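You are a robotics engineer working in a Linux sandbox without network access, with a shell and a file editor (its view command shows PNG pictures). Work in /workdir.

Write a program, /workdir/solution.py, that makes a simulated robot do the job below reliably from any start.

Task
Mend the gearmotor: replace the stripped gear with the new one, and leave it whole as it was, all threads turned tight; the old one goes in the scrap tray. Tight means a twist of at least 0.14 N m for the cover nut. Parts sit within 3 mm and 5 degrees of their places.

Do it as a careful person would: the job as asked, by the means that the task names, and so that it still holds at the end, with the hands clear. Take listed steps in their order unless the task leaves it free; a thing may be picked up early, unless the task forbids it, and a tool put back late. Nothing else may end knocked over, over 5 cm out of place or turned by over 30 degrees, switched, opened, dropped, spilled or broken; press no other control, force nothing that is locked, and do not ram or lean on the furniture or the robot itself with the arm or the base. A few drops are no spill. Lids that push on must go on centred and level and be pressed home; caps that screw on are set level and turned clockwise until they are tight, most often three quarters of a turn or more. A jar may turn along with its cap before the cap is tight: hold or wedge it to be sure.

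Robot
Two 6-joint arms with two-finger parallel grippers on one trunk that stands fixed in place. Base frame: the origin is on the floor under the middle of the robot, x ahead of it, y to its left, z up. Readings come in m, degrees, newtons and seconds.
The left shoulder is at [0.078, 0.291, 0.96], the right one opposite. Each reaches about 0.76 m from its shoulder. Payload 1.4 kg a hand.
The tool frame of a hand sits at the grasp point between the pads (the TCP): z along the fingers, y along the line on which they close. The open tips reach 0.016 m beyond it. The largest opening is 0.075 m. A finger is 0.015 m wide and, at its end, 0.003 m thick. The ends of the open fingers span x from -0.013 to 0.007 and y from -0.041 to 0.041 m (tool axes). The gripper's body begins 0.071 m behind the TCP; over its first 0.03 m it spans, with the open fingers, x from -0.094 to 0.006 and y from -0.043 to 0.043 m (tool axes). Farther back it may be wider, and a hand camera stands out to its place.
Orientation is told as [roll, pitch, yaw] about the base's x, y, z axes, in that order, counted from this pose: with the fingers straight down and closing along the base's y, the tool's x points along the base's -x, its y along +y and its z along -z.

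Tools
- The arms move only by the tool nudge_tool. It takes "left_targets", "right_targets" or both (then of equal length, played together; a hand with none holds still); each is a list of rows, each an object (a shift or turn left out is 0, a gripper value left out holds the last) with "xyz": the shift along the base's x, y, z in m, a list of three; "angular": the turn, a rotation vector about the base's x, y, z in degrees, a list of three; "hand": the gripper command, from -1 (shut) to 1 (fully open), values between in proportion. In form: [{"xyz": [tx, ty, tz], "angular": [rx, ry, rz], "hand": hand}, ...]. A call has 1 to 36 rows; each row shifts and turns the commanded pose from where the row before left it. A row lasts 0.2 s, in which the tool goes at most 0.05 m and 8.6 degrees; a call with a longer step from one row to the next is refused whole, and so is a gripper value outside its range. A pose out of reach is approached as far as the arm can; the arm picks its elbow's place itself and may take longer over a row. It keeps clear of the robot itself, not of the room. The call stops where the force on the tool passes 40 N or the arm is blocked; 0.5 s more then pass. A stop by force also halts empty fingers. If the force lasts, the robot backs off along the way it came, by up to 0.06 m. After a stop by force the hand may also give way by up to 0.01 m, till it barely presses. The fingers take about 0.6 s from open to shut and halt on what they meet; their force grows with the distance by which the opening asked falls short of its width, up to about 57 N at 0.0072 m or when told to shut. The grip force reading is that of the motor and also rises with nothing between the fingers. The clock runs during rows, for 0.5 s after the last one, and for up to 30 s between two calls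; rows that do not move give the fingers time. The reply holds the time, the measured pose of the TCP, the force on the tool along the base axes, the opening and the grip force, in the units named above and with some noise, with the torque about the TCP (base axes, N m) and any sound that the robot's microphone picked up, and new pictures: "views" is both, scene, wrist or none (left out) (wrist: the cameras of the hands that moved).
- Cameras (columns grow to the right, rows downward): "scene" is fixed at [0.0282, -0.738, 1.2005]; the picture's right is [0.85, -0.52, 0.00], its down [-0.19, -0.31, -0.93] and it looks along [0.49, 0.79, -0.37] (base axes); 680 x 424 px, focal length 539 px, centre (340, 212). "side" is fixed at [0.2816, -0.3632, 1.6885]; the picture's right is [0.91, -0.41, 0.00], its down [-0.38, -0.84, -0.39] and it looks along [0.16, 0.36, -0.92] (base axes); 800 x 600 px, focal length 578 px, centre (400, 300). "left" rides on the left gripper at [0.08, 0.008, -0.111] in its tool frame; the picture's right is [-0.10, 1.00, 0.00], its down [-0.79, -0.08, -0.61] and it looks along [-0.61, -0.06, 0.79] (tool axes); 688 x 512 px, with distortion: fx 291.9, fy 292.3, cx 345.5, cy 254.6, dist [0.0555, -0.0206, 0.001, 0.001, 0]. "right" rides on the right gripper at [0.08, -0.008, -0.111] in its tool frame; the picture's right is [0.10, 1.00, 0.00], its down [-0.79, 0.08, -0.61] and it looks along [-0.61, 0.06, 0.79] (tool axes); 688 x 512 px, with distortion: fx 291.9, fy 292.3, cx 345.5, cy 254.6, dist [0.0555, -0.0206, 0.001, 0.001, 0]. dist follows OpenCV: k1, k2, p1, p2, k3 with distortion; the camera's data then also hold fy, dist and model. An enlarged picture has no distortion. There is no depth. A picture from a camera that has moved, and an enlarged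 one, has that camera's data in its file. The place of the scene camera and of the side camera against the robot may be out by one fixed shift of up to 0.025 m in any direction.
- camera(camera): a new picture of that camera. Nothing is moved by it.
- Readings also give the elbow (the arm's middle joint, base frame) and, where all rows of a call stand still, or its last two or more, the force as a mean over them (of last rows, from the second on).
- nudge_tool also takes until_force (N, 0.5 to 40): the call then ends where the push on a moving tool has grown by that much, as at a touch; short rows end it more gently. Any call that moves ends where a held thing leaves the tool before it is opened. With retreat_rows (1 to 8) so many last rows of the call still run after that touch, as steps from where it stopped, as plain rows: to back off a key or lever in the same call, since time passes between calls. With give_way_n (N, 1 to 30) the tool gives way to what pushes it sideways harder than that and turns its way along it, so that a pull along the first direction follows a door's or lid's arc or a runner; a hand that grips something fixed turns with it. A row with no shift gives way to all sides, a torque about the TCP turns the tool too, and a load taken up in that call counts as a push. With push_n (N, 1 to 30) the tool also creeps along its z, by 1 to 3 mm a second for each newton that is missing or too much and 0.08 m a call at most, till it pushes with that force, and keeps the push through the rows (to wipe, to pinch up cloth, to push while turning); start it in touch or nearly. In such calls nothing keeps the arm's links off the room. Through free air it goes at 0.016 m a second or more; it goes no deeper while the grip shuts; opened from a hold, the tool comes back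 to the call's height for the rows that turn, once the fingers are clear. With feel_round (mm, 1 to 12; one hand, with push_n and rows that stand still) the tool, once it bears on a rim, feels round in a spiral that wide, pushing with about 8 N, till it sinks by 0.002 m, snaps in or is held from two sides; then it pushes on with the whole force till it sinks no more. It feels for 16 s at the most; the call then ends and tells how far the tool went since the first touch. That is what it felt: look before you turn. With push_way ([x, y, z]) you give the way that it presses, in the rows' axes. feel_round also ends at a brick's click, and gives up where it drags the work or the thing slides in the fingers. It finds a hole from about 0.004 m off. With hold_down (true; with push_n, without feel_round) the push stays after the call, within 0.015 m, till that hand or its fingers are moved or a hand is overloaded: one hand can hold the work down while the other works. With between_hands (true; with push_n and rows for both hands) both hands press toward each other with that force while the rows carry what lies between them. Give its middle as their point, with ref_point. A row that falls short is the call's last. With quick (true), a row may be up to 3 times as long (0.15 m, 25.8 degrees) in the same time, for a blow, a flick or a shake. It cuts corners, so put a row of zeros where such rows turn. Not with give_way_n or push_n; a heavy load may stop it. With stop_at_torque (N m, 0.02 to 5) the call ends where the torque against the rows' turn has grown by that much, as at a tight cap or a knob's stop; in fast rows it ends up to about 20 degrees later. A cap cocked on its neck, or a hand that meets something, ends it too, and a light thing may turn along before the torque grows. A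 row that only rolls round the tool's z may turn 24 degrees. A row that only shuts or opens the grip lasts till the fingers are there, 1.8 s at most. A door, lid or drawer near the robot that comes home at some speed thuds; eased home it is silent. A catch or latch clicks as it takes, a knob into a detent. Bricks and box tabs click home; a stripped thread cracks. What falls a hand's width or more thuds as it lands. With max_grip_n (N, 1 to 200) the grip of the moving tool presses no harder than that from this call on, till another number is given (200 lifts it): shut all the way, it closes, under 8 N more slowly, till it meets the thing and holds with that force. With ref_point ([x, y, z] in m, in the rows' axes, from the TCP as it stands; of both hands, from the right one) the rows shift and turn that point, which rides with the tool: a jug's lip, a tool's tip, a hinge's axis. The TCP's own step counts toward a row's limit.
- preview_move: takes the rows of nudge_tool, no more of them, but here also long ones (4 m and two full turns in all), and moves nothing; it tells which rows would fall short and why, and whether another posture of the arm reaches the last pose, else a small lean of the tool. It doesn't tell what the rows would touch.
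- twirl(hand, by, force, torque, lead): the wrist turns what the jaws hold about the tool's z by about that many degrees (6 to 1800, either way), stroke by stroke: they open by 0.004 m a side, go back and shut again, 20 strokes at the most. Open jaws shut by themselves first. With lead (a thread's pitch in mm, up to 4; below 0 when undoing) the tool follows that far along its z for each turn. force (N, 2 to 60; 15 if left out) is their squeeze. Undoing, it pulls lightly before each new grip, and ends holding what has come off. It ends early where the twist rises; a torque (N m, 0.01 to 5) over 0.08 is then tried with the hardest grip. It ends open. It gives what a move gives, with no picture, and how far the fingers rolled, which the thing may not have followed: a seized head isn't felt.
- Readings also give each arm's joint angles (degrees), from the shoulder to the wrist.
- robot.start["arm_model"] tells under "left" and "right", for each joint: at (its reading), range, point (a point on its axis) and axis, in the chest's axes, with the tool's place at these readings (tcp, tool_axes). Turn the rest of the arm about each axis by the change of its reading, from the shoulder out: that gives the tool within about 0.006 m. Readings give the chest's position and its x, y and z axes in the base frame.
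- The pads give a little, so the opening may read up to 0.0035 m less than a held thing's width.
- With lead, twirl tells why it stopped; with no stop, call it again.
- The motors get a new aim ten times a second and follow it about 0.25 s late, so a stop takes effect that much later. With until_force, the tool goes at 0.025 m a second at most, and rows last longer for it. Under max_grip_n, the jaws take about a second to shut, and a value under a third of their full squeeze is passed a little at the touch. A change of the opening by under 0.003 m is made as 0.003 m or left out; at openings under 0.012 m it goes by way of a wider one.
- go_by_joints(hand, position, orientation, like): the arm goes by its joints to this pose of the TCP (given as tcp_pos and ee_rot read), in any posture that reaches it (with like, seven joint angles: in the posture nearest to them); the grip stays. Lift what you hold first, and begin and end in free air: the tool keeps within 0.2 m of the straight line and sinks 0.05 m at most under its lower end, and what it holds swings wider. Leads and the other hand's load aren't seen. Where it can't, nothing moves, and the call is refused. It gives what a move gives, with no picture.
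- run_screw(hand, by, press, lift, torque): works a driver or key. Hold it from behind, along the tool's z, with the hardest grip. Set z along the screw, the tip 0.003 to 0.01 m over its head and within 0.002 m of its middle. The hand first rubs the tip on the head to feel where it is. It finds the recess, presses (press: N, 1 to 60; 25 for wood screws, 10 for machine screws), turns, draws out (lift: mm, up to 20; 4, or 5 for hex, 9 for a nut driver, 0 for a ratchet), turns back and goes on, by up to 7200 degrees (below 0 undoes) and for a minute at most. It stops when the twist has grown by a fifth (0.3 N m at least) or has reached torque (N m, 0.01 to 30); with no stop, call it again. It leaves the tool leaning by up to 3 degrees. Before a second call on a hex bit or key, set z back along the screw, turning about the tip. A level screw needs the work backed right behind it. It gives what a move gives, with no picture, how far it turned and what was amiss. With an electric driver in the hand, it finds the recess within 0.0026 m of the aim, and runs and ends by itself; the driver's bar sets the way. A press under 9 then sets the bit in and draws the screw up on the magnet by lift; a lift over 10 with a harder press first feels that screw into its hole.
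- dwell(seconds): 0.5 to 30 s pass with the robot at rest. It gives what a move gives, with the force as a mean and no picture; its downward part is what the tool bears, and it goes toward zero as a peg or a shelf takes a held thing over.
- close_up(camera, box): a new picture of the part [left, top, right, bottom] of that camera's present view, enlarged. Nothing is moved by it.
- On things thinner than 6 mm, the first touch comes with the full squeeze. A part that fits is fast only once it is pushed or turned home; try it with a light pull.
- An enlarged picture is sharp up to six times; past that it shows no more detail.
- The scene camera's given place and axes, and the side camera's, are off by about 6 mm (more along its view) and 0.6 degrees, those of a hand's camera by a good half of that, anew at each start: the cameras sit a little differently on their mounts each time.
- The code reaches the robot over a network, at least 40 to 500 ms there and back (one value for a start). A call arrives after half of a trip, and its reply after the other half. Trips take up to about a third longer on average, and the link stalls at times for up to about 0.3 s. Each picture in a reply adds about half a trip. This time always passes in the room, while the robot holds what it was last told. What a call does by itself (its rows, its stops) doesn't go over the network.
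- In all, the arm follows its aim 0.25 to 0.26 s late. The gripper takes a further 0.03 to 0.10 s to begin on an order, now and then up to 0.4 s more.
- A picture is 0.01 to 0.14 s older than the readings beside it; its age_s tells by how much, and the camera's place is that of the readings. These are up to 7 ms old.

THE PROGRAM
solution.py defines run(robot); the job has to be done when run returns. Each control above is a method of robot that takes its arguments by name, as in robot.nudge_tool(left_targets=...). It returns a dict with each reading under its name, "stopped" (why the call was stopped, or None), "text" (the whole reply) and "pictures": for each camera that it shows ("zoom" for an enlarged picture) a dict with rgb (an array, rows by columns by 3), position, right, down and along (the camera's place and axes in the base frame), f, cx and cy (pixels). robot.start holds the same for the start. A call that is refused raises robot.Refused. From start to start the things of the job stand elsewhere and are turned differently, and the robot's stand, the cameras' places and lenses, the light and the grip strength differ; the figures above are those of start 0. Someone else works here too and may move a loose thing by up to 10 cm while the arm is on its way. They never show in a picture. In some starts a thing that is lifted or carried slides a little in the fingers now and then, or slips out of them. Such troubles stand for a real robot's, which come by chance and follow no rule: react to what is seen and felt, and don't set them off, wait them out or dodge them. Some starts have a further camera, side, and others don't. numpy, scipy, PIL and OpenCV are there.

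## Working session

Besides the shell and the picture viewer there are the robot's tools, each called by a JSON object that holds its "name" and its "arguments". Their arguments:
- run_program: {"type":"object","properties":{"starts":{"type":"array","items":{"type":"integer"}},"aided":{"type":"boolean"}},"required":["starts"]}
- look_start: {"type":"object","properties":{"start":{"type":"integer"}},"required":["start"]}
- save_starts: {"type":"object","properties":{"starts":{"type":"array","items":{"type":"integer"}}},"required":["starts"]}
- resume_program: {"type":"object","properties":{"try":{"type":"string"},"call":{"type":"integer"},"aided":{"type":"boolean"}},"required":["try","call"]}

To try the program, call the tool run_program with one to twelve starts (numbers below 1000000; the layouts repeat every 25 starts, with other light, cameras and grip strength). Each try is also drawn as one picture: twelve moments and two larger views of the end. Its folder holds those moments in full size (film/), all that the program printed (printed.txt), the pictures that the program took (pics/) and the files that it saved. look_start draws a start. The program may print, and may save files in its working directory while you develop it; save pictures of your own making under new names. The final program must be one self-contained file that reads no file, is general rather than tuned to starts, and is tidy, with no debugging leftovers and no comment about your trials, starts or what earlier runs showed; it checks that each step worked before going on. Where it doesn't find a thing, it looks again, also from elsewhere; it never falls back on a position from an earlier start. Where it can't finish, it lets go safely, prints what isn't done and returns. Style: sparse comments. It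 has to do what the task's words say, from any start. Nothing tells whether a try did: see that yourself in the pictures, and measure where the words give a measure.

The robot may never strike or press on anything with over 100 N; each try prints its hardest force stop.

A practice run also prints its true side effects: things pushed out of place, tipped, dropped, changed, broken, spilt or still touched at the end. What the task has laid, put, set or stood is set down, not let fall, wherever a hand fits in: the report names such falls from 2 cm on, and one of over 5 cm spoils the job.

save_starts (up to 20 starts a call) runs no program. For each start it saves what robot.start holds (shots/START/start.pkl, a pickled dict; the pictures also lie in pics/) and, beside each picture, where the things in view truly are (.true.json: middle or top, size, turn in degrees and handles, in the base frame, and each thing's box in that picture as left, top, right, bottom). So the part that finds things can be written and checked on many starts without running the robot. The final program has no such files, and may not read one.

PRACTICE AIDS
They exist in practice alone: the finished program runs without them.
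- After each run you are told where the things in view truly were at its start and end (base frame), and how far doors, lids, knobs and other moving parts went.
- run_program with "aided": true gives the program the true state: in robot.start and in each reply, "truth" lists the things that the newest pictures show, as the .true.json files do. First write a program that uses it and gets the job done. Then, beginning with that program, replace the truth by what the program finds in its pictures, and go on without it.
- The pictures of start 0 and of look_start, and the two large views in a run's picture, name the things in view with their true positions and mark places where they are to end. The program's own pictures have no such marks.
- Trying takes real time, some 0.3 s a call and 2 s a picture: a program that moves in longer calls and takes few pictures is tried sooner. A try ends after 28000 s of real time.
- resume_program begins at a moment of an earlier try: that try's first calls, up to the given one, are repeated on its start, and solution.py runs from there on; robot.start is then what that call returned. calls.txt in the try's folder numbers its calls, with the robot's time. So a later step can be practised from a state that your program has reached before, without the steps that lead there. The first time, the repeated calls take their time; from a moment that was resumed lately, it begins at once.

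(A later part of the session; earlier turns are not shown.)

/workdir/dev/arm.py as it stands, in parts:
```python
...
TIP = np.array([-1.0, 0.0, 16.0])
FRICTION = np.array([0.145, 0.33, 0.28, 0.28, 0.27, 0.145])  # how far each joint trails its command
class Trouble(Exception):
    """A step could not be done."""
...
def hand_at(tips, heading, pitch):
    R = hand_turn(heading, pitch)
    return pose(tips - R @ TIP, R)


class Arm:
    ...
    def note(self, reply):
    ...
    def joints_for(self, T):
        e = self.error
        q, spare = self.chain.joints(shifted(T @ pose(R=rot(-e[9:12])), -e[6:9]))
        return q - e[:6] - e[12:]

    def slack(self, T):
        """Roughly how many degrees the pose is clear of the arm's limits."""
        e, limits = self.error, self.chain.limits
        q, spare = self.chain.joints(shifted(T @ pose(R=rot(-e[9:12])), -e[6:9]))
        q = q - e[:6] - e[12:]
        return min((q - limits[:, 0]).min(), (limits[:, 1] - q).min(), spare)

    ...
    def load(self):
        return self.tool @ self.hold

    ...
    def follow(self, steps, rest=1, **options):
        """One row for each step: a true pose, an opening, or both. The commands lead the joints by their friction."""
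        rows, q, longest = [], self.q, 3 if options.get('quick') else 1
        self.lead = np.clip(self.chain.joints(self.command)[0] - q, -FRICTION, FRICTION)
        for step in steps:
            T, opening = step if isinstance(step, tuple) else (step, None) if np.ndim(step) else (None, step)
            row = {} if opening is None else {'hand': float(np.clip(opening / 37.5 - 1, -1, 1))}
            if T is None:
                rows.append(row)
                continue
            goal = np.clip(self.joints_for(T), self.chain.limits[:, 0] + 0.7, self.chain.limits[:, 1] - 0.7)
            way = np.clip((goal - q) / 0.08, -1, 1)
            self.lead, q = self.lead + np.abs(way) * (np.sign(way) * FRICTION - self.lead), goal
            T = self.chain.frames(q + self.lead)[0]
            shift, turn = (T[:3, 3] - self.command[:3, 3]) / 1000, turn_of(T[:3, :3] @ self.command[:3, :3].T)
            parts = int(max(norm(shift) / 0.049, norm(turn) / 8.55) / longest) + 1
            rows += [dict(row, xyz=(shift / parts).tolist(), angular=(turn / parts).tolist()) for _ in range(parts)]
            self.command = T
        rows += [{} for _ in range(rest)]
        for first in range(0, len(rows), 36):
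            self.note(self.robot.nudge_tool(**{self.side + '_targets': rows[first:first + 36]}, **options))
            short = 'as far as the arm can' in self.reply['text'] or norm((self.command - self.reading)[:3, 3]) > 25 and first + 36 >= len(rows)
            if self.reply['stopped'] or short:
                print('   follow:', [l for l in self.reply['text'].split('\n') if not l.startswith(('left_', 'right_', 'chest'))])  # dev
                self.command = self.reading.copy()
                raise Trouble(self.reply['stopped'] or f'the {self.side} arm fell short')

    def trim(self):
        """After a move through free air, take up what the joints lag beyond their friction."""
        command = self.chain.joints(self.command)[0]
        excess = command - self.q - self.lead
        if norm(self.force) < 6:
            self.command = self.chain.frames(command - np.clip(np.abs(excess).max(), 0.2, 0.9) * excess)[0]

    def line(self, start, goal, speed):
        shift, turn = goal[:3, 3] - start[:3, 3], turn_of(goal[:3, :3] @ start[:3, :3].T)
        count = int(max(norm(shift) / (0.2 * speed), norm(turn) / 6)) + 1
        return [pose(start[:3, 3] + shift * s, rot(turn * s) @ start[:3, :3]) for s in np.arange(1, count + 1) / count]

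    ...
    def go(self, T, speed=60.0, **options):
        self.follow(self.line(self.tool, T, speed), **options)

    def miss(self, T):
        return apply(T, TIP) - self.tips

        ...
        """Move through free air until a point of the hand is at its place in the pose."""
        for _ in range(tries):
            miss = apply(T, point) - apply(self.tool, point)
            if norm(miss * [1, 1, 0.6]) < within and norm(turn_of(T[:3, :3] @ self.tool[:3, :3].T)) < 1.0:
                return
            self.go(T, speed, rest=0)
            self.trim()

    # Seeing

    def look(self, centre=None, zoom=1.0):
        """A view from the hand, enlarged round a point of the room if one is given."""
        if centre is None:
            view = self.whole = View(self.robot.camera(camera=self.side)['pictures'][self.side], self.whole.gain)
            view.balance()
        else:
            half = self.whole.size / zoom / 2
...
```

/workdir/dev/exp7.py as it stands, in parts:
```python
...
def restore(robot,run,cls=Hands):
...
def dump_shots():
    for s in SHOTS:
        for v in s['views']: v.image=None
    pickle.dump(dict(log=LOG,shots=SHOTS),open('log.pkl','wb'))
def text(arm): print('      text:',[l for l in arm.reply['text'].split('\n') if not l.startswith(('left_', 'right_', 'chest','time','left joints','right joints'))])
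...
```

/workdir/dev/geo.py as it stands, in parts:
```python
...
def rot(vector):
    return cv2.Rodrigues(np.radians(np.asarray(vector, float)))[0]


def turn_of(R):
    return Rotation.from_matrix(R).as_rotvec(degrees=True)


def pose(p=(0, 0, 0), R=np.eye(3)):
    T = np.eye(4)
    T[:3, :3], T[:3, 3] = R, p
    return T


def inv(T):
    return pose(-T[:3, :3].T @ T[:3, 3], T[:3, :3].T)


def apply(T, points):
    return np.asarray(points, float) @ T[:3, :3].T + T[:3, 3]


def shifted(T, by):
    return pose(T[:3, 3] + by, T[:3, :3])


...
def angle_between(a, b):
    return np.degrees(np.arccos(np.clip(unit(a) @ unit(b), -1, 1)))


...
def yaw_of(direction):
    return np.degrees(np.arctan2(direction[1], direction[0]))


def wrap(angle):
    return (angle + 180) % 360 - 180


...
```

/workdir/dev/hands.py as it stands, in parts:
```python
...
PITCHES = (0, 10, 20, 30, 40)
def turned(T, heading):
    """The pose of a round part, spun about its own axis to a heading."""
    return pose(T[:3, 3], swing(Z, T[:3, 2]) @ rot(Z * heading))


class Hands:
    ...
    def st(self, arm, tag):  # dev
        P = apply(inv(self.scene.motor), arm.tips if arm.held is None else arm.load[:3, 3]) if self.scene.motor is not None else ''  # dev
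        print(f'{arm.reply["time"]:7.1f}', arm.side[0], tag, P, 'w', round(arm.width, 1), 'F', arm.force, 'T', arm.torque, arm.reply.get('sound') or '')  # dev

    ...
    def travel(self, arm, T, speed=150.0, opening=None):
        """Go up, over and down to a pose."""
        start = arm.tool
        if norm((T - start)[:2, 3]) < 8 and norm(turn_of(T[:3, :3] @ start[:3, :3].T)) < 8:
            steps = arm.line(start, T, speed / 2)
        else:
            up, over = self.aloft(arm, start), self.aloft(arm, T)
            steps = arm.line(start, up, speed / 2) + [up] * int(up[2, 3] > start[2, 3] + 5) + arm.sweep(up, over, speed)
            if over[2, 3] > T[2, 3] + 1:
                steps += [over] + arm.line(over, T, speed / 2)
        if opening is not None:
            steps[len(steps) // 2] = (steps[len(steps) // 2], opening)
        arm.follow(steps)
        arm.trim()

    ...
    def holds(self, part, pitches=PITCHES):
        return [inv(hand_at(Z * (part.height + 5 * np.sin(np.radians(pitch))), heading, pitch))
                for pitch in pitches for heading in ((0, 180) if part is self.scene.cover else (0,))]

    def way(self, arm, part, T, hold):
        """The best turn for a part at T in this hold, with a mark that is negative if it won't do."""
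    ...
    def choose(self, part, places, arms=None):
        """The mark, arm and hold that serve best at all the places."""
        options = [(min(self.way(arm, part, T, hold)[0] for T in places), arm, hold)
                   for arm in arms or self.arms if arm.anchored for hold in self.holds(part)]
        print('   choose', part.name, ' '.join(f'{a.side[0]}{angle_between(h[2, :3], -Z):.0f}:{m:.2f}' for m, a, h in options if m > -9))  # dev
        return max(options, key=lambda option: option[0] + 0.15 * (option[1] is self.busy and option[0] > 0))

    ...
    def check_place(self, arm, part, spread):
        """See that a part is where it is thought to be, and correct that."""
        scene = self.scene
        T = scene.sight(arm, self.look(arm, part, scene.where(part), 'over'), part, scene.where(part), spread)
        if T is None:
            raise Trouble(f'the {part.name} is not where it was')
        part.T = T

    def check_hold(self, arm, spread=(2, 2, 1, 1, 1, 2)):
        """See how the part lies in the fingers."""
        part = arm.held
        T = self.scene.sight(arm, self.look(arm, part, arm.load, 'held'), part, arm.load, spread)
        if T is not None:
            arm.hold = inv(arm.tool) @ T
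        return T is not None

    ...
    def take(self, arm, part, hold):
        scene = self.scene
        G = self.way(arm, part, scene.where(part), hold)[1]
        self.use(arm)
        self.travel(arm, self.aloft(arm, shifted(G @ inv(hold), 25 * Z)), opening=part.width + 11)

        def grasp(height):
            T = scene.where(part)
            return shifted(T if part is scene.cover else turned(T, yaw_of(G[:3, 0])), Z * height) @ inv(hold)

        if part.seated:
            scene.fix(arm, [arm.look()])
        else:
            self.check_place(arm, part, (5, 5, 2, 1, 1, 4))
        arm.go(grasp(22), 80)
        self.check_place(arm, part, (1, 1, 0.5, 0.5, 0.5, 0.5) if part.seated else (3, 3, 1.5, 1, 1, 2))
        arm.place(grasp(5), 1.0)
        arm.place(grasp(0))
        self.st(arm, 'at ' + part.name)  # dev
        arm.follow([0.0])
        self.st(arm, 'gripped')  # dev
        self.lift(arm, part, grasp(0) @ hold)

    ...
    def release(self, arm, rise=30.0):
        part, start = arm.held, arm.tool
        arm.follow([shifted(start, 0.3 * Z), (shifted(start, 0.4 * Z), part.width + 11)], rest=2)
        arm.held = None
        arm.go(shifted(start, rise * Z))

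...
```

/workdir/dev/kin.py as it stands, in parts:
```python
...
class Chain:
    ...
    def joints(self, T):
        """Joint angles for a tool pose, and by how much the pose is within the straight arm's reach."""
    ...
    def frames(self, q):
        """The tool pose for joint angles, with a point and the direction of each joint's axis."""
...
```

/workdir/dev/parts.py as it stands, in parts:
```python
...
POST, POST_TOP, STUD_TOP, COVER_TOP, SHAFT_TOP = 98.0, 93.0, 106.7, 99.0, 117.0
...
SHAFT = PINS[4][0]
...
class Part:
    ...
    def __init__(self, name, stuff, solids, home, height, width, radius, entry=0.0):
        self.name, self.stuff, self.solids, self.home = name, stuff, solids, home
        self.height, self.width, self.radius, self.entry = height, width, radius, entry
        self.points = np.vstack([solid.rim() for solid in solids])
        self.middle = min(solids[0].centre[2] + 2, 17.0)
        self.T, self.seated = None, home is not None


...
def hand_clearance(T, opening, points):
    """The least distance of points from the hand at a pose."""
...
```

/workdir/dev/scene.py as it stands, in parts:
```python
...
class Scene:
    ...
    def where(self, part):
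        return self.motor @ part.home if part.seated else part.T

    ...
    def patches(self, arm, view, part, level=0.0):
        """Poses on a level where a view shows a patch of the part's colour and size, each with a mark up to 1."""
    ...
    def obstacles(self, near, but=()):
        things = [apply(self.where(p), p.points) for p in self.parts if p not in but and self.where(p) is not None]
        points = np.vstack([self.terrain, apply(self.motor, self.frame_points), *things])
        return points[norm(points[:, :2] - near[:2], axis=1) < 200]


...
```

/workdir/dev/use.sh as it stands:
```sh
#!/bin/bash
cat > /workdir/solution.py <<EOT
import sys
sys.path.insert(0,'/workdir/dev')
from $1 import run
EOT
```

```bash
cd /workdir/dev; cat > t_step3.py <<'E'
import pickle,numpy as np,sys,glob
from kin import *
np.set_printoptions(suppress=True,linewidth=220,precision=2,sign=' ',floatmode='fixed')
D=pickle.load(open(sorted(glob.glob('/workdir/runs/013*/log.pkl'))[0],'rb')); L=D['L']; ch=D['chain']; e=D['error']
for l in L:
    tool=D['motor']@inv(l['T'])@inv(D['camera'])
    l['true']=ch.joints(shifted(tool@pose(R=rot(-e[9:12])),-e[6:9]))[0]-e[:6]; l['tool']=tool
    l['Jq']=np.array(l['J'])[[0,1,3,4,5,6]]*[-1,1,1,1,1,1]
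m=np.mean([l['true']-l['q'] for l in L],0)
print('J-q sd',np.std([l['Jq']-l['q'] for l in L],0),np.mean([l['Jq']-l['q'] for l in L],0))
if __name__=='__main__':
  for l in L[:29]+L[-8:]: print(f"{l['tag']:5s} c{l['cmd'][0]-L[0]['cmd'][0]: .1f} lag",l['cmd']-l['q'],'true-q',l['true']-l['q']-m,round(l['met'],2))
E
python3 t_step3.py
```

```text
J-q sd [ 0.03  0.06  0.08  0.07  0.04  1.03] [-0.02 -0.02  0.04 -0.01  0.01 34.32]
saw   c 0.0 lag [ 0.25 -0.07  0.52 -0.31 -0.14  0.15] true-q [-0.09 -0.03  0.06 -0.04  0.05 -0.03] 0.8
saw   c 0.3 lag [ 0.34  0.05  0.14  0.17 -0.10  0.25] true-q [-0.08 -0.04  0.05 -0.07 -0.06  0.02] 0.81
saw   c 0.6 lag [ 0.27  0.13 -0.13  0.36  0.25  0.19] true-q [-0.15 -0.06  0.07 -0.05 -0.01 -0.04] 0.81
saw   c 0.9 lag [ 0.37  0.32 -0.63  0.81  0.33  0.20] true-q [ 0.09  0.01 -0.09  0.15  0.01  0.12] 0.81
saw   c 1.2 lag [ 0.48  0.08 -0.26  0.42  0.11  0.24] true-q [-0.04 -0.10  0.06 -0.04 -0.11  0.04] 0.83
saw   c 1.5 lag [ 0.27  0.39 -0.60  0.87  0.43  0.13] true-q [-0.09 -0.05  0.08 -0.08 -0.06 -0.00] 0.81
saw   c 1.2 lag [ 0.20  0.14 -0.33  0.45  0.16 -0.13] true-q [ 0.13 -0.08  0.09 -0.05 -0.02 -0.01] 0.82
saw   c 0.9 lag [ 0.03  0.08 -0.23  0.22 -0.10 -0.21] true-q [ 0.13  0.09 -0.13  0.09 -0.03  0.08] 0.81
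saw   c 0.6 lag [ 0.07 -0.15  0.03  0.06 -0.18 -0.28] true-q [ 0.18 -0.06  0.10 -0.07  0.08  0.02] 0.81
saw   c 0.3 lag [ 0.07 -0.27  0.09 -0.02 -0.25 -0.30] true-q [ 0.18 -0.01  0.06 -0.05  0.09  0.05] 0.81
saw   c 0.0 lag [-0.08 -0.12 -0.61  0.49 -0.03 -0.46] true-q [ 0.14  0.15 -0.16  0.12  0.10  0.02] 0.82
saw   c-0.3 lag [ 0.13 -0.53  0.15 -0.09 -0.43 -0.26] true-q [ 0.18 -0.04  0.03 -0.01 -0.05  0.03] 0.81
saw   c-0.6 lag [-0.03 -0.59  0.24 -0.03 -0.16 -0.34] true-q [ 0.17 -0.08  0.18 -0.12  0.14 -0.00] 0.82
saw   c-0.3 lag [ 0.24 -0.31 -0.20  0.39  0.05 -0.07] true-q [ 0.14  0.08 -0.08  0.12  0.05 -0.01] 0.8
saw   c 0.0 lag [ 0.28 -0.21 -0.00  0.03  0.17  0.19] true-q [-0.12 -0.02  0.02 -0.04 -0.01 -0.07] 0.81
saw   c 0.3 lag [ 0.14 -0.06 -0.28  0.47  0.53  0.06] true-q [-0.12 -0.01 -0.05  0.05 -0.02 -0.05] 0.81
saw   c 0.6 lag [ 0.21  0.07 -0.32  0.26  0.47  0.15] true-q [-0.08  0.04 -0.15  0.13 -0.09 -0.02] 0.82
rest  c 0.6 lag [ 0.17  0.07 -0.26  0.21  0.47  0.11] true-q [-0.13 -0.01 -0.03  0.02 -0.06 -0.07] 0.82
rest  c 0.6 lag [ 0.17  0.04 -0.20  0.17  0.47  0.11] true-q [-0.11 -0.04  0.03 -0.02 -0.08 -0.04] 0.82
tiny  c 0.6 lag [ 0.17  0.05 -0.20  0.17  0.47  0.11] true-q [-0.09 -0.13  0.18 -0.15 -0.10 -0.02] 0.81
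tiny  c 0.6 lag [ 0.16  0.05 -0.20  0.18  0.48  0.10] true-q [-0.10 -0.08  0.10 -0.10 -0.09 -0.04] 0.81
tiny  c 0.6 lag [ 0.16  0.02 -0.15  0.16  0.48  0.10] true-q [-0.09 -0.14  0.20 -0.16 -0.09 -0.04] 0.82
tiny  c 0.6 lag [ 0.16  0.03 -0.15  0.16  0.48  0.10] true-q [-0.09 -0.10  0.13 -0.12 -0.09 -0.04] 0.81
tiny  c 0.6 lag [ 0.15  0.01 -0.10  0.12  0.48  0.09] true-q [-0.11 -0.11  0.16 -0.14 -0.05 -0.08] 0.81
tiny  c 0.6 lag [ 0.15  0.01 -0.09  0.12  0.47  0.18] true-q [-0.12 -0.12  0.17 -0.16 -0.05  0.01] 0.81
tiny5 c 0.6 lag [ 0.15 -0.01 -0.04  0.10  0.47  0.19] true-q [-0.10 -0.09  0.13 -0.12 -0.08  0.04] 0.82
tiny5 c 0.6 lag [ 0.18  0.10 -0.20  0.26  0.45  0.21] true-q [-0.08  0.00 -0.01 -0.00 -0.09  0.05] 0.81
tiny5 c 0.6 lag [ 0.18  0.11 -0.20  0.26  0.45  0.21] true-q [-0.07 -0.02  0.02 -0.03 -0.10  0.05] 0.81
tiny5 c 0.6 lag [ 0.19  0.08 -0.15  0.25  0.46  0.22] true-q [-0.08 -0.05  0.06 -0.05 -0.05  0.02] 0.82
slow  c 1.0 lag [ 0.21  0.03  0.21  0.00  0.58  0.06] true-q [-0.10 -0.09  0.10 -0.10 -0.08 -0.07] 0.81
slow  c-1.0 lag [ 0.07 -0.67  0.49 -0.22 -0.37 -0.07] true-q [ 0.18  0.10 -0.09  0.05  0.06  0.08] 0.8
slow  c 1.0 lag [ 0.24  0.12 -0.04  0.36  0.53 -0.02] true-q [-0.16 -0.12  0.20 -0.13 -0.01 -0.11] 0.82
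slow  c-1.0 lag [ 0.05 -0.57  0.09  0.04 -0.43 -0.29] true-q [ 0.20  0.06 -0.11  0.13  0.04  0.02] 0.8
slow  c 1.0 lag [ 0.32  0.28 -0.24  0.58  0.45  0.16] true-q [-0.12 -0.05  0.10 -0.10 -0.05 -0.04] 0.81
slow  c-1.0 lag [ 0.01 -0.62  0.28 -0.06 -0.35 -0.22] true-q [ 0.21  0.13 -0.20  0.16  0.02  0.05] 0.81
slow  c 1.0 lag [ 0.29  0.08  0.04  0.31  0.51  0.14] true-q [-0.16 -0.10  0.22 -0.20  0.01 -0.04] 0.81
slow  c-1.0 lag [-0.08 -0.73  0.63 -0.33 -0.11 -0.32] true-q [ 0.10 -0.00  0.15 -0.09  0.16 -0.06] 0.81
```

```bash
cd /workdir/dev; cat > t_step4.py <<'E'
from t_step3 import *
from arm import TIP,FRICTION
Rz=rot(-Z*L[0]['q'][0])
def tips(q): return Rz@apply(ch.frames(q)[0],TIP)
E=np.array([tips(l['true']-m)-tips(l['q']) for l in L]); way=np.array([np.sign(L[i]['q']-L[i-1]['q']) for i in range(len(L))])
print('true-read cart sd',E.std(0),'rand only',E[29:].std(0))
big=np.array([np.abs(L[i]['q']-L[i-1]['q'])>.3 for i in range(len(L))])
Q=np.array([l['true']-l['q']-m for l in L]); lag=np.array([l['cmd']-l['q'] for l in L])
for j in range(6):
    up,dn=big[:,j]&(way[:,j]>0),big[:,j]&(way[:,j]<0)
    print(j,'play %.3f sd %.3f'%((Q[dn,j].mean()-Q[up,j].mean())/2,Q[up,j].std()),'fric %.2f centre %.2f sd %.2f'%((lag[up,j].mean()-lag[dn,j].mean())/2,(lag[up,j].mean()+lag[dn,j].mean())/2,lag[up,j].std()))
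c=np.array([(lag[big[:,j]&(way[:,j]>0),j].mean()+lag[big[:,j]&(way[:,j]<0),j].mean())/2 for j in range(6)])
for i in range(29,len(L)):
    l=L[i]; mv=np.abs(l['q']-L[i-1]['q'])>.1
    if mv.all(): print(l['tag'],tips(l['q'])-tips(l['cmd']-c-FRICTION*way[i]),way[i].astype(int),l['F'])
E
python3 t_step4.py
```

```text
J-q sd [ 0.03  0.06  0.08  0.07  0.04  1.03] [-0.02 -0.02  0.04 -0.01  0.01 34.32]
true-read cart sd [ 0.20  1.14  0.25] rand only [ 0.25  1.14  0.27]
0 play 0.151 sd 0.025 fric 0.14 centre 0.18 sd 0.10
1 play 0.060 sd 0.082 fric 0.30 centre -0.09 sd 0.19
2 play 0.040 sd 0.089 fric 0.04 centre -0.03 sd 0.39
3 play 0.001 sd 0.124 fric 0.13 centre 0.16 sd 0.28
4 play 0.050 sd 0.058 fric 0.23 centre 0.07 sd 0.20
5 play 0.035 sd 0.028 fric 0.14 centre -0.08 sd 0.08
rand [ 0.89 -1.14 -0.10] [ 1  1 -1 -1 -1 -1] [ 0.30 -0.30 -0.70]
rand [ 1.53 -0.47  0.44] [ 1  1 -1 -1 -1 -1] [-2.60  0.50 -0.70]
rand [ 0.43 -0.53 -0.81] [ 1 -1  1 -1  1  1] [ 2.80  0.10  0.10]
rand [-0.04  1.26  0.61] [-1  1 -1  1  1 -1] [-1.30  0.30 -0.80]
rand [ 0.78 -1.09  0.48] [-1 -1  1 -1  1 -1] [ 2.20 -0.10 -0.30]
rand [ 0.15 -1.07  0.29] [ 1  1 -1  1  1  1] [-3.40  0.70  0.90]
slow [ 0.26  0.18  0.58] [ 1  1 -1  1  1  1] [ 0.00  0.40 -0.10]
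slow [ 0.26  0.18 -0.97] [-1 -1  1 -1 -1 -1] [ 0.90  0.70  0.40]
slow [ 0.72  0.15  0.19] [ 1  1 -1  1  1  1] [ 1.00 -1.10 -0.60]
slow [-0.42  0.71 -1.87] [-1 -1  1 -1 -1 -1] [ 0.10  0.20 -1.50]
slow [ 1.05 -0.39  0.51] [ 1  1 -1  1  1  1] [-0.10 -0.60 -0.20]
slow [ 0.89 -0.32  0.19] [ 1  1 -1  1  1  1] [-0.30  0.80  0.10]
slow [ 0.37  0.73 -0.77] [-1 -1  1 -1 -1 -1] [ 3.90  0.00  0.00]
```

```bash
cd /workdir/dev; python3 - <<'E'
s=open('arm.py').read()
s=s.replace('''            way = np.clip((goal - q) / 0.08, -1, 1)
            self.lead, q = self.lead + np.abs(way) * (np.sign(way) * FRICTION - self.lead), goal
''','''            moves = np.abs(goal - q) > 0.06
            self.lead, q = moves * np.sign(goal - q) * FRICTION, np.where(moves, goal, q)
''')
s=s.replace('''        self.lead = np.clip(self.chain.joints(self.command)[0] - q, -FRICTION, FRICTION)
''','')
s=s.replace("    def trim(self):","    def trim(self, gain=0.3):").replace("np.clip(np.abs(excess).max(), 0.2, 0.9) * excess","gain * excess")
s=s.replace('''    def miss(self, T):''','''    def before(self, T, point, height=4.0):
        """A pose a little over another, turned about a point so that every joint must move to get down to it."""
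        goal, at, frame = self.joints_for(T), apply(T, point), rot(Z * self.q[0])
        poses = [pose(at + height * Z, rot(frame @ [1.5, b, c])) @ shifted(T, -at) for b in (-1.6, -0.8, 0.8, 1.6) for c in (-1.5, 1.5)]
        return max(poses, key=lambda P: np.abs(self.joints_for(P) - goal).min() - 9 * (self.slack(P) < 1))

    def miss(self, T):''')
open('arm.py','w').write(s)
E
cat > exp9.py <<'E'
from exp7 import *
def run(robot):
    h=restore(robot,'010_start6/state.pkl'); sc=h.scene; a=h.arms[0]; rng=np.random.default_rng(0); R={}
    def err(T): return rot(-Z*a.q[0])@a.miss(T)
    try:
      for name,base,hd,pitch in(('far',[0,-3,135],10,10),('near',[0,-150,100],-30,10)):
        T0=hand_at(apply(sc.motor,base),hd,pitch)
        for k in range(5):
          for mode in('plain','glide','slowglide'):
            T=shifted(T0,rng.normal(0,4,3))
            for it in range(3):
                if mode=='plain': a.go(T,40,rest=0)
                else:
                    P=a.before(T,TIP); n=2 if mode=='glide' else 5
                    a.follow(a.line(a.tool,P,40)+[P]+[pose(P[:3,3]+(T-P)[:3,3]*s,rot(turn_of(T[:3,:3]@P[:3,:3].T)*s)@P[:3,:3]) for s in np.arange(1,n+1)/n],rest=0)
                R.setdefault((name,mode,it),[]).append(err(T)); a.trim()
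            e=err(T); D=shifted(T,-6*Z); a.go(D,15,rest=0); R.setdefault((name,mode,'drift'),[]).append(err(D)-e)
    except Exception: traceback.print_exc()
    for k,v in R.items(): print(k,'mean',np.mean(v,0),'rms',np.sqrt(np.mean(np.square(v),0)))
E
bash use.sh exp9
```

```text
(no output)
```

{"name": "resume_program", "arguments": {"try": "010_start6", "call": 312}}

```text
start 6: the program ran to its end; ended at 777 s after 120 calls; force stops 0; side effects: none; picture: runs/014_start6/film.png
truly, at the start (base frame, m): new gear middle [0.582, 0.218, 0.747], turned -110.0 degrees; black gear middle [0.51, 0.261, 0.807], turned -90.0 degrees; blue gear middle [0.51, 0.235, 0.814], turned -90.0 degrees; gold gear middle [0.51, 0.208, 0.821], turned -90.0 degrees; output gear middle [0.51, 0.179, 0.839], turned -90.0 degrees; gear cover plate middle [0.51, 0.23, 0.841], turned -90.0 degrees; cover nut middle [0.51, 0.328, 0.845], turned -90.0 degrees; cover nut middle [0.51, 0.132, 0.845], turned -90.0 degrees; stripped gear middle [0.51, 0.287, 0.8], turned -90.0 degrees; scrap tray top [0.51, -0.15, 0.744], turned -90.0 degrees; scrap tray middle [0.51, -0.15, 0.757], turned -90.0 degrees
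truly, at the end (base frame, m): new gear middle [0.582, 0.218, 0.747], turned -110.0 degrees; blue gear middle [0.358, 0.329, 0.747], turned -151.0 degrees; gold gear middle [0.357, 0.256, 0.747], turned -90.0 degrees; output gear middle [0.368, 0.182, 0.758], turned -90.0 degrees; gear cover plate middle [0.426, 0.232, 0.748], turned 90.0 degrees; cover nut middle [0.461, 0.063, 0.746], turned 1.0 degrees; stripped gear middle [0.412, 0.388, 0.747], turned -44.0 degrees; scrap tray top [0.51, -0.15, 0.744], turned -90.0 degrees; leaflet middle [0.749, 0.213, 0.873], turned -86.0 degrees; scrap tray middle [0.51, -0.15, 0.757], turned -90.0 degrees
('far', 'plain', 0) mean [ 0.35  0.19 -0.11] rms [1.26 1.49 0.91]
('far', 'plain', 1) mean [-0.43 -0.46 -0.26] rms [1.23 0.67 1.22]
('far', 'plain', 2) mean [ 0.27  0.3  -0.19] rms [0.85 0.9  1.07]
('far', 'plain', 'drift') mean [-0.76 -0.45 -0.23] rms [1.42 0.95 2.02]
('far', 'glide', 0) mean [-0.4   0.19  0.77] rms [0.65 0.44 1.54]
('far', 'glide', 1) mean [0.24 0.11 1.3 ] rms [0.53 0.47 1.43]
('far', 'glide', 2) mean [0.16 0.04 1.37] rms [0.9  0.38 1.62]
('far', 'glide', 'drift') mean [-0.69 -0.24 -1.45] rms [1.2  0.42 2.01]
('far', 'slowglide', 0) mean [-0.54 -0.27 -0.72] rms [0.7  0.53 0.77]
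('far', 'slowglide', 1) mean [-0.52 -0.48 -0.43] rms [0.68 0.83 0.58]
('far', 'slowglide', 2) mean [-0.83 -0.61 -0.43] rms [0.94 0.67 0.67]
('far', 'slowglide', 'drift') mean [0.84 0.4  0.21] rms [1.3  0.7  2.18]
('near', 'plain', 0) mean [ 0.36 -0.01 -0.34] rms [1.08 0.65 1.14]
('near', 'plain', 1) mean [-0.14 -0.34 -0.22] rms [0.45 0.45 0.74]
('near', 'plain', 2) mean [-0.57  0.11 -0.34] rms [0.75 0.57 0.7 ]
('near', 'plain', 'drift') mean [ 0.81 -0.13  1.1 ] rms [0.99 0.92 1.31]
('near', 'glide', 0) mean [-0.01  0.27 -0.12] rms [0.47 0.32 0.39]
('near', 'glide', 1) mean [0.21 0.29 0.22] rms [0.38 0.57 0.45]
('near', 'glide', 2) mean [ 0.13  0.18 -0.08] rms [0.45 0.46 0.56]
('near', 'glide', 'drift') mean [-0.27 -0.06 -0.09] rms [1.02 0.88 0.64]
('near', 'slowglide', 0) mean [-0.17 -0.19 -0.39] rms [0.36 0.37 0.57]
('near', 'slowglide', 1) mean [-0.05 -0.05  0.04] rms [0.74 0.35 0.36]
('near', 'slowglide', 2) mean [-0.06 -0.25 -0.08] rms [0.53 0.5  0.37]
('near', 'slowglide', 'drift') mean [-0.17  0.07  0.5 ] rms [0.48 0.51 0.64]
```

```bash
cd /workdir/dev; python3 - <<'E'
s=open('arm.py').read()
a=s.index('    def before('); b=s.index('    # Seeing')
s=s[:a]+'''    def glide(self, T, height=4.0):
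        """Steps onto a pose from a little over it. The hand turns about its load or its fingertips meanwhile,
        so that no joint sticks and each takes up its play on the same side every time."""
        goal, at = self.joints_for(T), apply(T, TIP if self.held is None else apply(self.hold, self.held.bore))

        def off(turn, share):
            return pose(at + share * height * Z, rot(share * rot(Z * goal[0]) @ turn)) @ shifted(T, -at)

        def ease(turn):
            return np.abs(self.joints_for(off(turn, 1)) - goal).min() - 9 * (self.slack(off(turn, 1)) < 1)

        turn = max(np.array(list(itertools.product([1.5], (-1.6, -0.8, 0.8, 1.6), (-1.5, 1.5)))), key=ease)
        return [off(turn, share) for share in (1, 1, 0.6, 0.25, 0)]

    def miss(self, T):
        return apply(T, TIP) - self.tips

    def place(self, T, within=1.2, speed=50.0, tries=3):
        """Move through free air until the fingertips are at the pose."""
        for _ in range(tries):
            steps = self.glide(T)
            self.follow(self.line(self.tool, steps[0], speed) + steps[1:], rest=0)
            self.trim()
            if norm(self.miss(T) * [1, 1, 0.7]) < within:
                break

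'''+s[b:]
open('arm.py','w').write(s)
s=open('parts.py').read()
s=s.replace("        self.middle = min(","        self.bore = SHAFT * X if name == 'cover' else np.zeros(3)\n        self.middle = min(")
open('parts.py','w').write(s)
s=open('hands.py').read()
s=s.replace('''        start = arm.tool
        if norm((T - start)[:2, 3]) < 8''','''        start, (T, *last) = arm.tool, arm.glide(T)
        if norm((T - start)[:2, 3]) < 8''').replace("        arm.follow(steps)\n        arm.trim()","        arm.follow(steps + last, rest=0)\n        arm.trim()")
s=s.replace("        arm.go(grasp(22), 80)\n","        arm.place(grasp(20), 9, 80)\n").replace("        arm.place(grasp(5), 1.0)\n","")
open('hands.py','w').write(s)
E
cat > job.py <<'E'
from hands import *
# ---------------------------------------------------------------- the job

THREAD, THREAD_START = 0.8, 4.8


def spiral(radius, pitch=1.0, step=0.9):
    points, angle = [], 4.0
    while pitch * angle < 2 * np.pi * radius:
        r = pitch * angle / (2 * np.pi)
        points.append(rot(Z * np.degrees(angle)) @ X * r)
        angle += min(step / r, 1.0)
    return points


class Job(Hands):
    """Fitting parts, turning nuts, and the order of it all."""

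    def mount(self, arm):
        """Thread the held gear or cover onto its pin and lower it onto its seat."""
        part, scene = arm.held, self.scene
        G, entry = self.way(arm, part, scene.motor @ part.home, arm.hold)[1], part.entry

        def at(height, aside=0.0, turn=0.0):
            return shifted(G, Z * height + aside) @ pose(part.bore, rot(Z * turn)) @ pose(-part.bore) @ inv(arm.hold)

        def height():
            return (apply(arm.load, part.bore) - G[:3, 3])[2]

        self.travel(arm, at(entry + 11))
        for radius in (0, 3, 4, 4, 5):
            if radius != 3:
                arm.place(at(entry + 9), 9) if radius else None
                self.check_hold(arm)
            steps = arm.glide(at(entry - 0.5), 4.5)
            arm.follow(arm.line(arm.tool, steps[0], 50) + steps[1:] + [at(entry - 3), at(entry - 5), at(entry - 7)])
            self.st(arm, f'pushed {height() - entry:.1f}')  # dev
            if radius and height() > entry - 3.5:
                arm.follow([at(entry - 4.5, aside) for aside in spiral(radius)] + [at(entry - 4.5), at(entry - 7)])
                self.st(arm, f'spiral {height() - entry:.1f}')  # dev
            if height() < entry - 3.5:
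                break
            if not radius:  # the touch tells the part's true height, and so its distance from the camera
                sight = arm.hold[:3, 3] - arm.camera[:3, 3]
                arm.hold = shifted(arm.hold, sight * 0.7 * np.clip(entry - height(), -3, 3) / (arm.tool[2, :3] @ sight))
        else:
            raise Trouble(f'the {part.name} would not go onto its pin')
        if part is scene.cover:
            studs = STUD_TOP - POST_TOP
            for swing_by in (0, 1, 2, 3):
                turns = swing_by * np.sin(np.linspace(0, 2 * np.pi, 12 * swing_by))
                arm.follow(arm.line(arm.tool, at(studs - 4), 20) + [at(studs - 4, 0, turn) for turn in turns] + [at(studs - 7)])
                self.st(arm, f'studs {height() - studs:.1f}')  # dev
                if height() < studs - 3.5:
                    break
        arm.go(at(-4), 20)
        self.st(arm, f'home {height():.1f}')  # dev
        self.release(arm, 22)
        part.seated = True

    # Nuts

    def stroke_plan(self, nut):
        """The arm, hold and range of headings for the longest stroke at a nut's place."""
        T = self.scene.motor @ nut.home
        points, options = self.scene.obstacles(T[:3, 3], self.scene.nuts + [self.scene.cover]), []
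        for arm, (pitch, hold) in itertools.product([arm for arm in self.arms if arm.anchored], zip(PITCHES[:4], self.holds(nut))):
            headings = arm.joints_for(turned(T, 0) @ inv(hold))[0] + np.arange(-140, 141, 5)
            poses = [turned(T, heading) @ inv(hold) for heading in headings]
            good = [arm.slack(H) > 5 and arm.slack(shifted(H, 25 * Z)) > 2 and hand_clearance(H, 30, points) > 5 for H in poses]
            for fine, run in itertools.groupby(zip(good, headings), key=lambda pair: pair[0]):
                run = [heading for _, heading in run]
                if fine:
                    options.append((run[-1] - run[0] - 2 * pitch + 20 * (arm is self.busy), arm, hold, run[0], run[-1]))
        if not options:
            raise Trouble(f'the {nut.name} is out of reach')
        return max(options, key=lambda option: option[0])[1:]

    def at_nut(self, nut, hold, heading, rise):
        return shifted(turned(self.scene.motor @ nut.home, heading), Z * rise) @ inv(hold)

    def arc(self, nut, hold, start, end, rise, lead=0.0, step=20.0):
        share = np.linspace(0, 1, int(abs(end - start) / step) + 2)[1:]
        share = 0.75 * share + 0.125 * (1 - np.cos(np.pi * share))
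        return [self.at_nut(nut, hold, start + s * (end - start), rise + lead * s * (end - start) / 360) for s in share]
E
cat > exp10.py <<'E'
from exp7 import *
def start_nut(h,nut):
    sc=h.scene; arm,hold,low,high=h.stroke_plan(nut); print('plan',arm.side,angle_between(hold[2,:3],-Z),low,high)
    h.take(arm,nut,hold); e=nut.entry
    at=lambda hd,z: h.at_nut(nut,arm.hold,hd,z)
    h.travel(arm,at(high,e+11)); h.check_hold(arm)
    steps=arm.glide(at(high,e-.5),4.5)
    arm.follow(arm.line(arm.tool,steps[0],50)+steps[1:]+[at(high,e-3),at(high,e-5),at(high,e-7)]); h.st(arm,'pushed')
    for d in (4*X,-4*X,4*Y,-4*Y,0*X): arm.go(shifted(at(high,e-6),d),20); h.st(arm,f'  wiggle {d}')
    hs=np.linspace(high,low,4)
    for a,b in zip(hs,hs[1:]):
        arm.follow(h.arc(nut,arm.hold,a,b,e-6.5),quick=True); h.st(arm,'turned')
    arm.go(at(low,e+4),30); h.st(arm,'pulled')
    arm.go(at(low,4.3),30); h.st(arm,'back')
    arm.follow([29.],rest=2); arm.held=None; nut.seated=True
    return arm,hold,low,high
def run(robot):
    h=restore(robot,'010_start6/state.pkl',Job); sc=h.scene; arm=h.arms[0]
    try:
        for part in [sc.gears[3],sc.cover]:
          for k in range(2):
            try:
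                m,arm,hold=h.choose(part,[part.T,sc.motor@part.home]); h.take(arm,part,hold); h.mount(arm); break
            except Trouble as t:
                print(t); v=arm.look(); P=sc.patches(arm,v,part); print([(round(m,2),T[:2,3]) for m,T in P[:5]])
                for m,T in P[:6]:
                    T=sc.sight(arm,[v],part,T,(4,4,2,1,1,5))
                    if T is not None: part.T=T; break
                else: break
          try: h.check_place(arm,part,(1.5,1.5,1.5,1,1,1))
          except Trouble as t: print(t)
        nut=sc.nuts[0]; arm,hold,low,high=start_nut(h,nut); rise=THREAD_START-THREAD*(high-low)/360; tight=False
        for k in range(14):
            arm.follow(h.arc(nut,hold,low,high,rise),quick=True,rest=0); arm.follow([0.],max_grip_n=8); h.st(arm,f'grip {arm.reply["left_grasp_force"]}')
            hs=np.linspace(high,low,2 if rise>1.4 else 7)
            for a,b in zip(hs,hs[1:]):
                arm.follow(h.arc(nut,hold,a,b,rise,THREAD),quick=True,rest=0); rise-=THREAD*(a-b)/360; h.st(arm,f'   stroke {k} rise {rise:.2f}')
            if abs(arm.torque[2])>.1 or rise<-.9: break
            arm.follow([29.],rest=2)
        arm.follow([29.],rest=2); arm.follow(h.arc(nut,hold,low,high,0),quick=True,rest=0); hd=high
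        for grip in (5,8,12,16,24,40,200):
            arm.follow([29.],rest=2); arm.follow([0.],max_grip_n=grip); h.st(arm,f'grip {grip} {arm.reply["left_grasp_force"]}')
            for d in (1,2,4,8,10):
                hd-=d; arm.follow([h.at_nut(nut,hold,hd+d/2,0),h.at_nut(nut,hold,hd,0)],rest=2); print('     ',d,'lag',round(wrap(yaw_of(-arm.tool[:3,0])-hd),2),'Tz',arm.torque[2],arm.reply.get('sound') or '',[l for l in arm.reply['text'].split('\n') if 'sound' in l or 'crack' in l])
        arm.follow([29.],rest=2); arm.go(shifted(arm.tool,25*Z))
        nut=sc.nuts[1]; arm,hold,low,high=start_nut(h,nut)
        arm.place(h.at_nut(nut,h.holds(nut)[0],(low+high)/2,4.3))
        for k in range(3):
            arm.note(robot.twirl(hand='left',by=1500,force=12,torque=0.2,lead=0.8)); text(arm); h.st(arm,'twirl')
            if 'tight' in arm.reply['text'] or 'twist' in arm.reply['text']: break
        arm.command=arm.reading.copy(); arm.go(shifted(arm.tool,25*Z)); h.check_place(arm,nut,(1,1,2,1,1,1))
    except Exception: traceback.print_exc()
    dump_shots()
E
bash use.sh exp10; python3 -c "import exp10"
```

```text
(no output)
```

{"name": "resume_program", "arguments": {"try": "010_start6", "call": 312}}

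```text
start 6: the program ran to its end; ended at 800 s after 117 calls; force stops 0; side effects: rw nut1 is still touched; picture: runs/015_start6/film.png
truly, at the start (base frame, m): new gear middle [0.582, 0.218, 0.747], turned -110.0 degrees; black gear middle [0.51, 0.261, 0.807], turned -90.0 degrees; blue gear middle [0.51, 0.235, 0.814], turned -90.0 degrees; gold gear middle [0.51, 0.208, 0.821], turned -90.0 degrees; output gear middle [0.51, 0.179, 0.839], turned -90.0 degrees; gear cover plate middle [0.51, 0.23, 0.841], turned -90.0 degrees; cover nut middle [0.51, 0.328, 0.845], turned -90.0 degrees; cover nut middle [0.51, 0.132, 0.845], turned -90.0 degrees; stripped gear middle [0.51, 0.287, 0.8], turned -90.0 degrees; scrap tray top [0.51, -0.15, 0.744], turned -90.0 degrees; scrap tray middle [0.51, -0.15, 0.757], turned -90.0 degrees
truly, at the end (base frame, m): new gear middle [0.582, 0.218, 0.747], turned -110.0 degrees; black gear middle [0.515, 0.408, 0.747], turned -28.0 degrees; blue gear middle [0.358, 0.329, 0.747], turned -151.0 degrees; gold gear middle [0.357, 0.256, 0.747], turned -90.0 degrees; output gear middle [0.51, 0.179, 0.839], turned -90.0 degrees; gear cover plate middle [0.51, 0.229, 0.841], turned -90.0 degrees; cover nut middle [0.51, 0.328, 0.845], turned -22.0 degrees; cover nut middle [0.461, 0.063, 0.746], turned 1.0 degrees; stripped gear middle [0.412, 0.388, 0.747], turned -44.0 degrees; scrap tray top [0.51, -0.15, 0.744], turned -90.0 degrees; leaflet middle [0.749, 0.213, 0.873], turned -86.0 degrees; scrap tray middle [0.51, -0.15, 0.757], turned -90.0 degrees
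106.28] w 19.2 F [2.9 0.1 2.8] T [-0.05  0.    0.02] 
  764.2 l grip 12.2 [-97.61  -0.39 104.69] w 19.2 F [ 0.9 -0.1  1. ] T [-0.01  0.    0.03] 
  765.7 l    stroke 7 rise 0.63 [-97.43   0.84 104.71] w 19.2 F [-4.9 -1.   0.4] T [ 0.02 -0.07  0.01] 
  767.0 l    stroke 7 rise 0.54 [-96.47   1.51 104.92] w 19.2 F [-3.6 -1.6 -0.1] T [0.06 0.02 0.05] 
  768.3 l    stroke 7 rise 0.46 [-95.1    2.54 105.8 ] w 19.2 F [ 2.5 -0.8  0. ] T [-0.07  0.01  0.05] 
  769.5 l    stroke 7 rise 0.37 [-94.84   1.94 105.78] w 19.2 F [ 1.8 -1.5  2. ] T [ 0.04 -0.07  0.  ] 
  770.9 l    stroke 7 rise 0.29 [-94.49   0.52 105.21] w 19.2 F [ 2.6 -1.6  2.3] T [ 0.03 -0.03  0.06] 
  772.2 l    stroke 7 rise 0.20 [-94.89  -0.98 104.68] w 19.2 F [ 1.3 -0.8  1.2] T [-0.06 -0.02  0.06] 
  779.1 l grip 11.0 [-98.04  -0.7  103.89] w 19.2 F [-0.2 -0.2 -0.3] T [-0.02 -0.05 -0.01] 
  780.5 l    stroke 8 rise 0.11 [-96.88   0.61 104.3 ] w 19.2 F [-1.7  0.3 -0.5] T [0.02 0.04 0.02] 
  781.9 l    stroke 8 rise 0.03 [-96.62   1.83 104.73] w 19.2 F [-2.8 -2.1  0.1] T [0.05 0.05 0.03] 
  783.1 l    stroke 8 rise -0.06 [-95.71   2.55 105.  ] w 19.2 F [-4.3 -1.2 -0.1] T [ 0.04 -0.01  0.08] 
  784.9 l    stroke 8 rise -0.14 [-94.42   1.42 104.97] w 19.2 F [ 0.9 -0.7  0.8] T [0.01 0.   0.07] 
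  786.2 l    stroke 8 rise -0.23 [-97.32  -0.93 104.65] w 19.8 F [3.7 0.8 1. ] T [-0.04  0.05  0.06] 
  787.5 l    stroke 8 rise -0.31 [-97.36   0.11 104.08] w 19.8 F [ 2.5 -0.6  1. ] T [-0.02 -0.03  0.04] 
  795.1 l grip 7.0 [-96.85  -0.52 103.89] w 19.2 F [0.6 0.6 0.2] T [-0.02 -0.01 -0.05] 
  796.4 l    stroke 9 rise -0.40 [-97.59   0.79 104.32] w 19.2 F [ 1.4 -1.2 -0.2] T [-0.01  0.04  0.13] 
  797.9 l    stroke 9 rise -0.48 [-98.05   5.   104.51] w 19.2 F [-4.2 -1.5  0. ] T [ 0.01 -0.01  0.06] 
   follow: ['time: 799.8', "left joints allow a turn about the tool's z of: [120.0, -120.0]", 'stopped in row 2 (left hand): the held thing left the tool; the commanded pose is now the measured one']
Traceback (most recent call last):
  File "/workdir/dev/exp10.py", line 37, in run
    arm.follow(h.arc(nut,hold,a,b,rise,THREAD),quick=True,rest=0); rise-=THREAD*(a-b)/360; h.st(arm,f'   stroke {k} rise {rise:.2f}')
    ~~~~~~~~~~^^^^^^^^^^^^^^^^^^^^^^^^^^^^^^^^^^^^^^^^^^^^^^^^^^^
  File "/workdir/dev/arm.py", line 131, in follow
    raise Trouble(self.reply['stopped'] or f'the {self.side} arm fell short')
arm.Trouble: stopped in row 2 (left hand): the held thing left the tool; the commanded pose is now the measured one
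```

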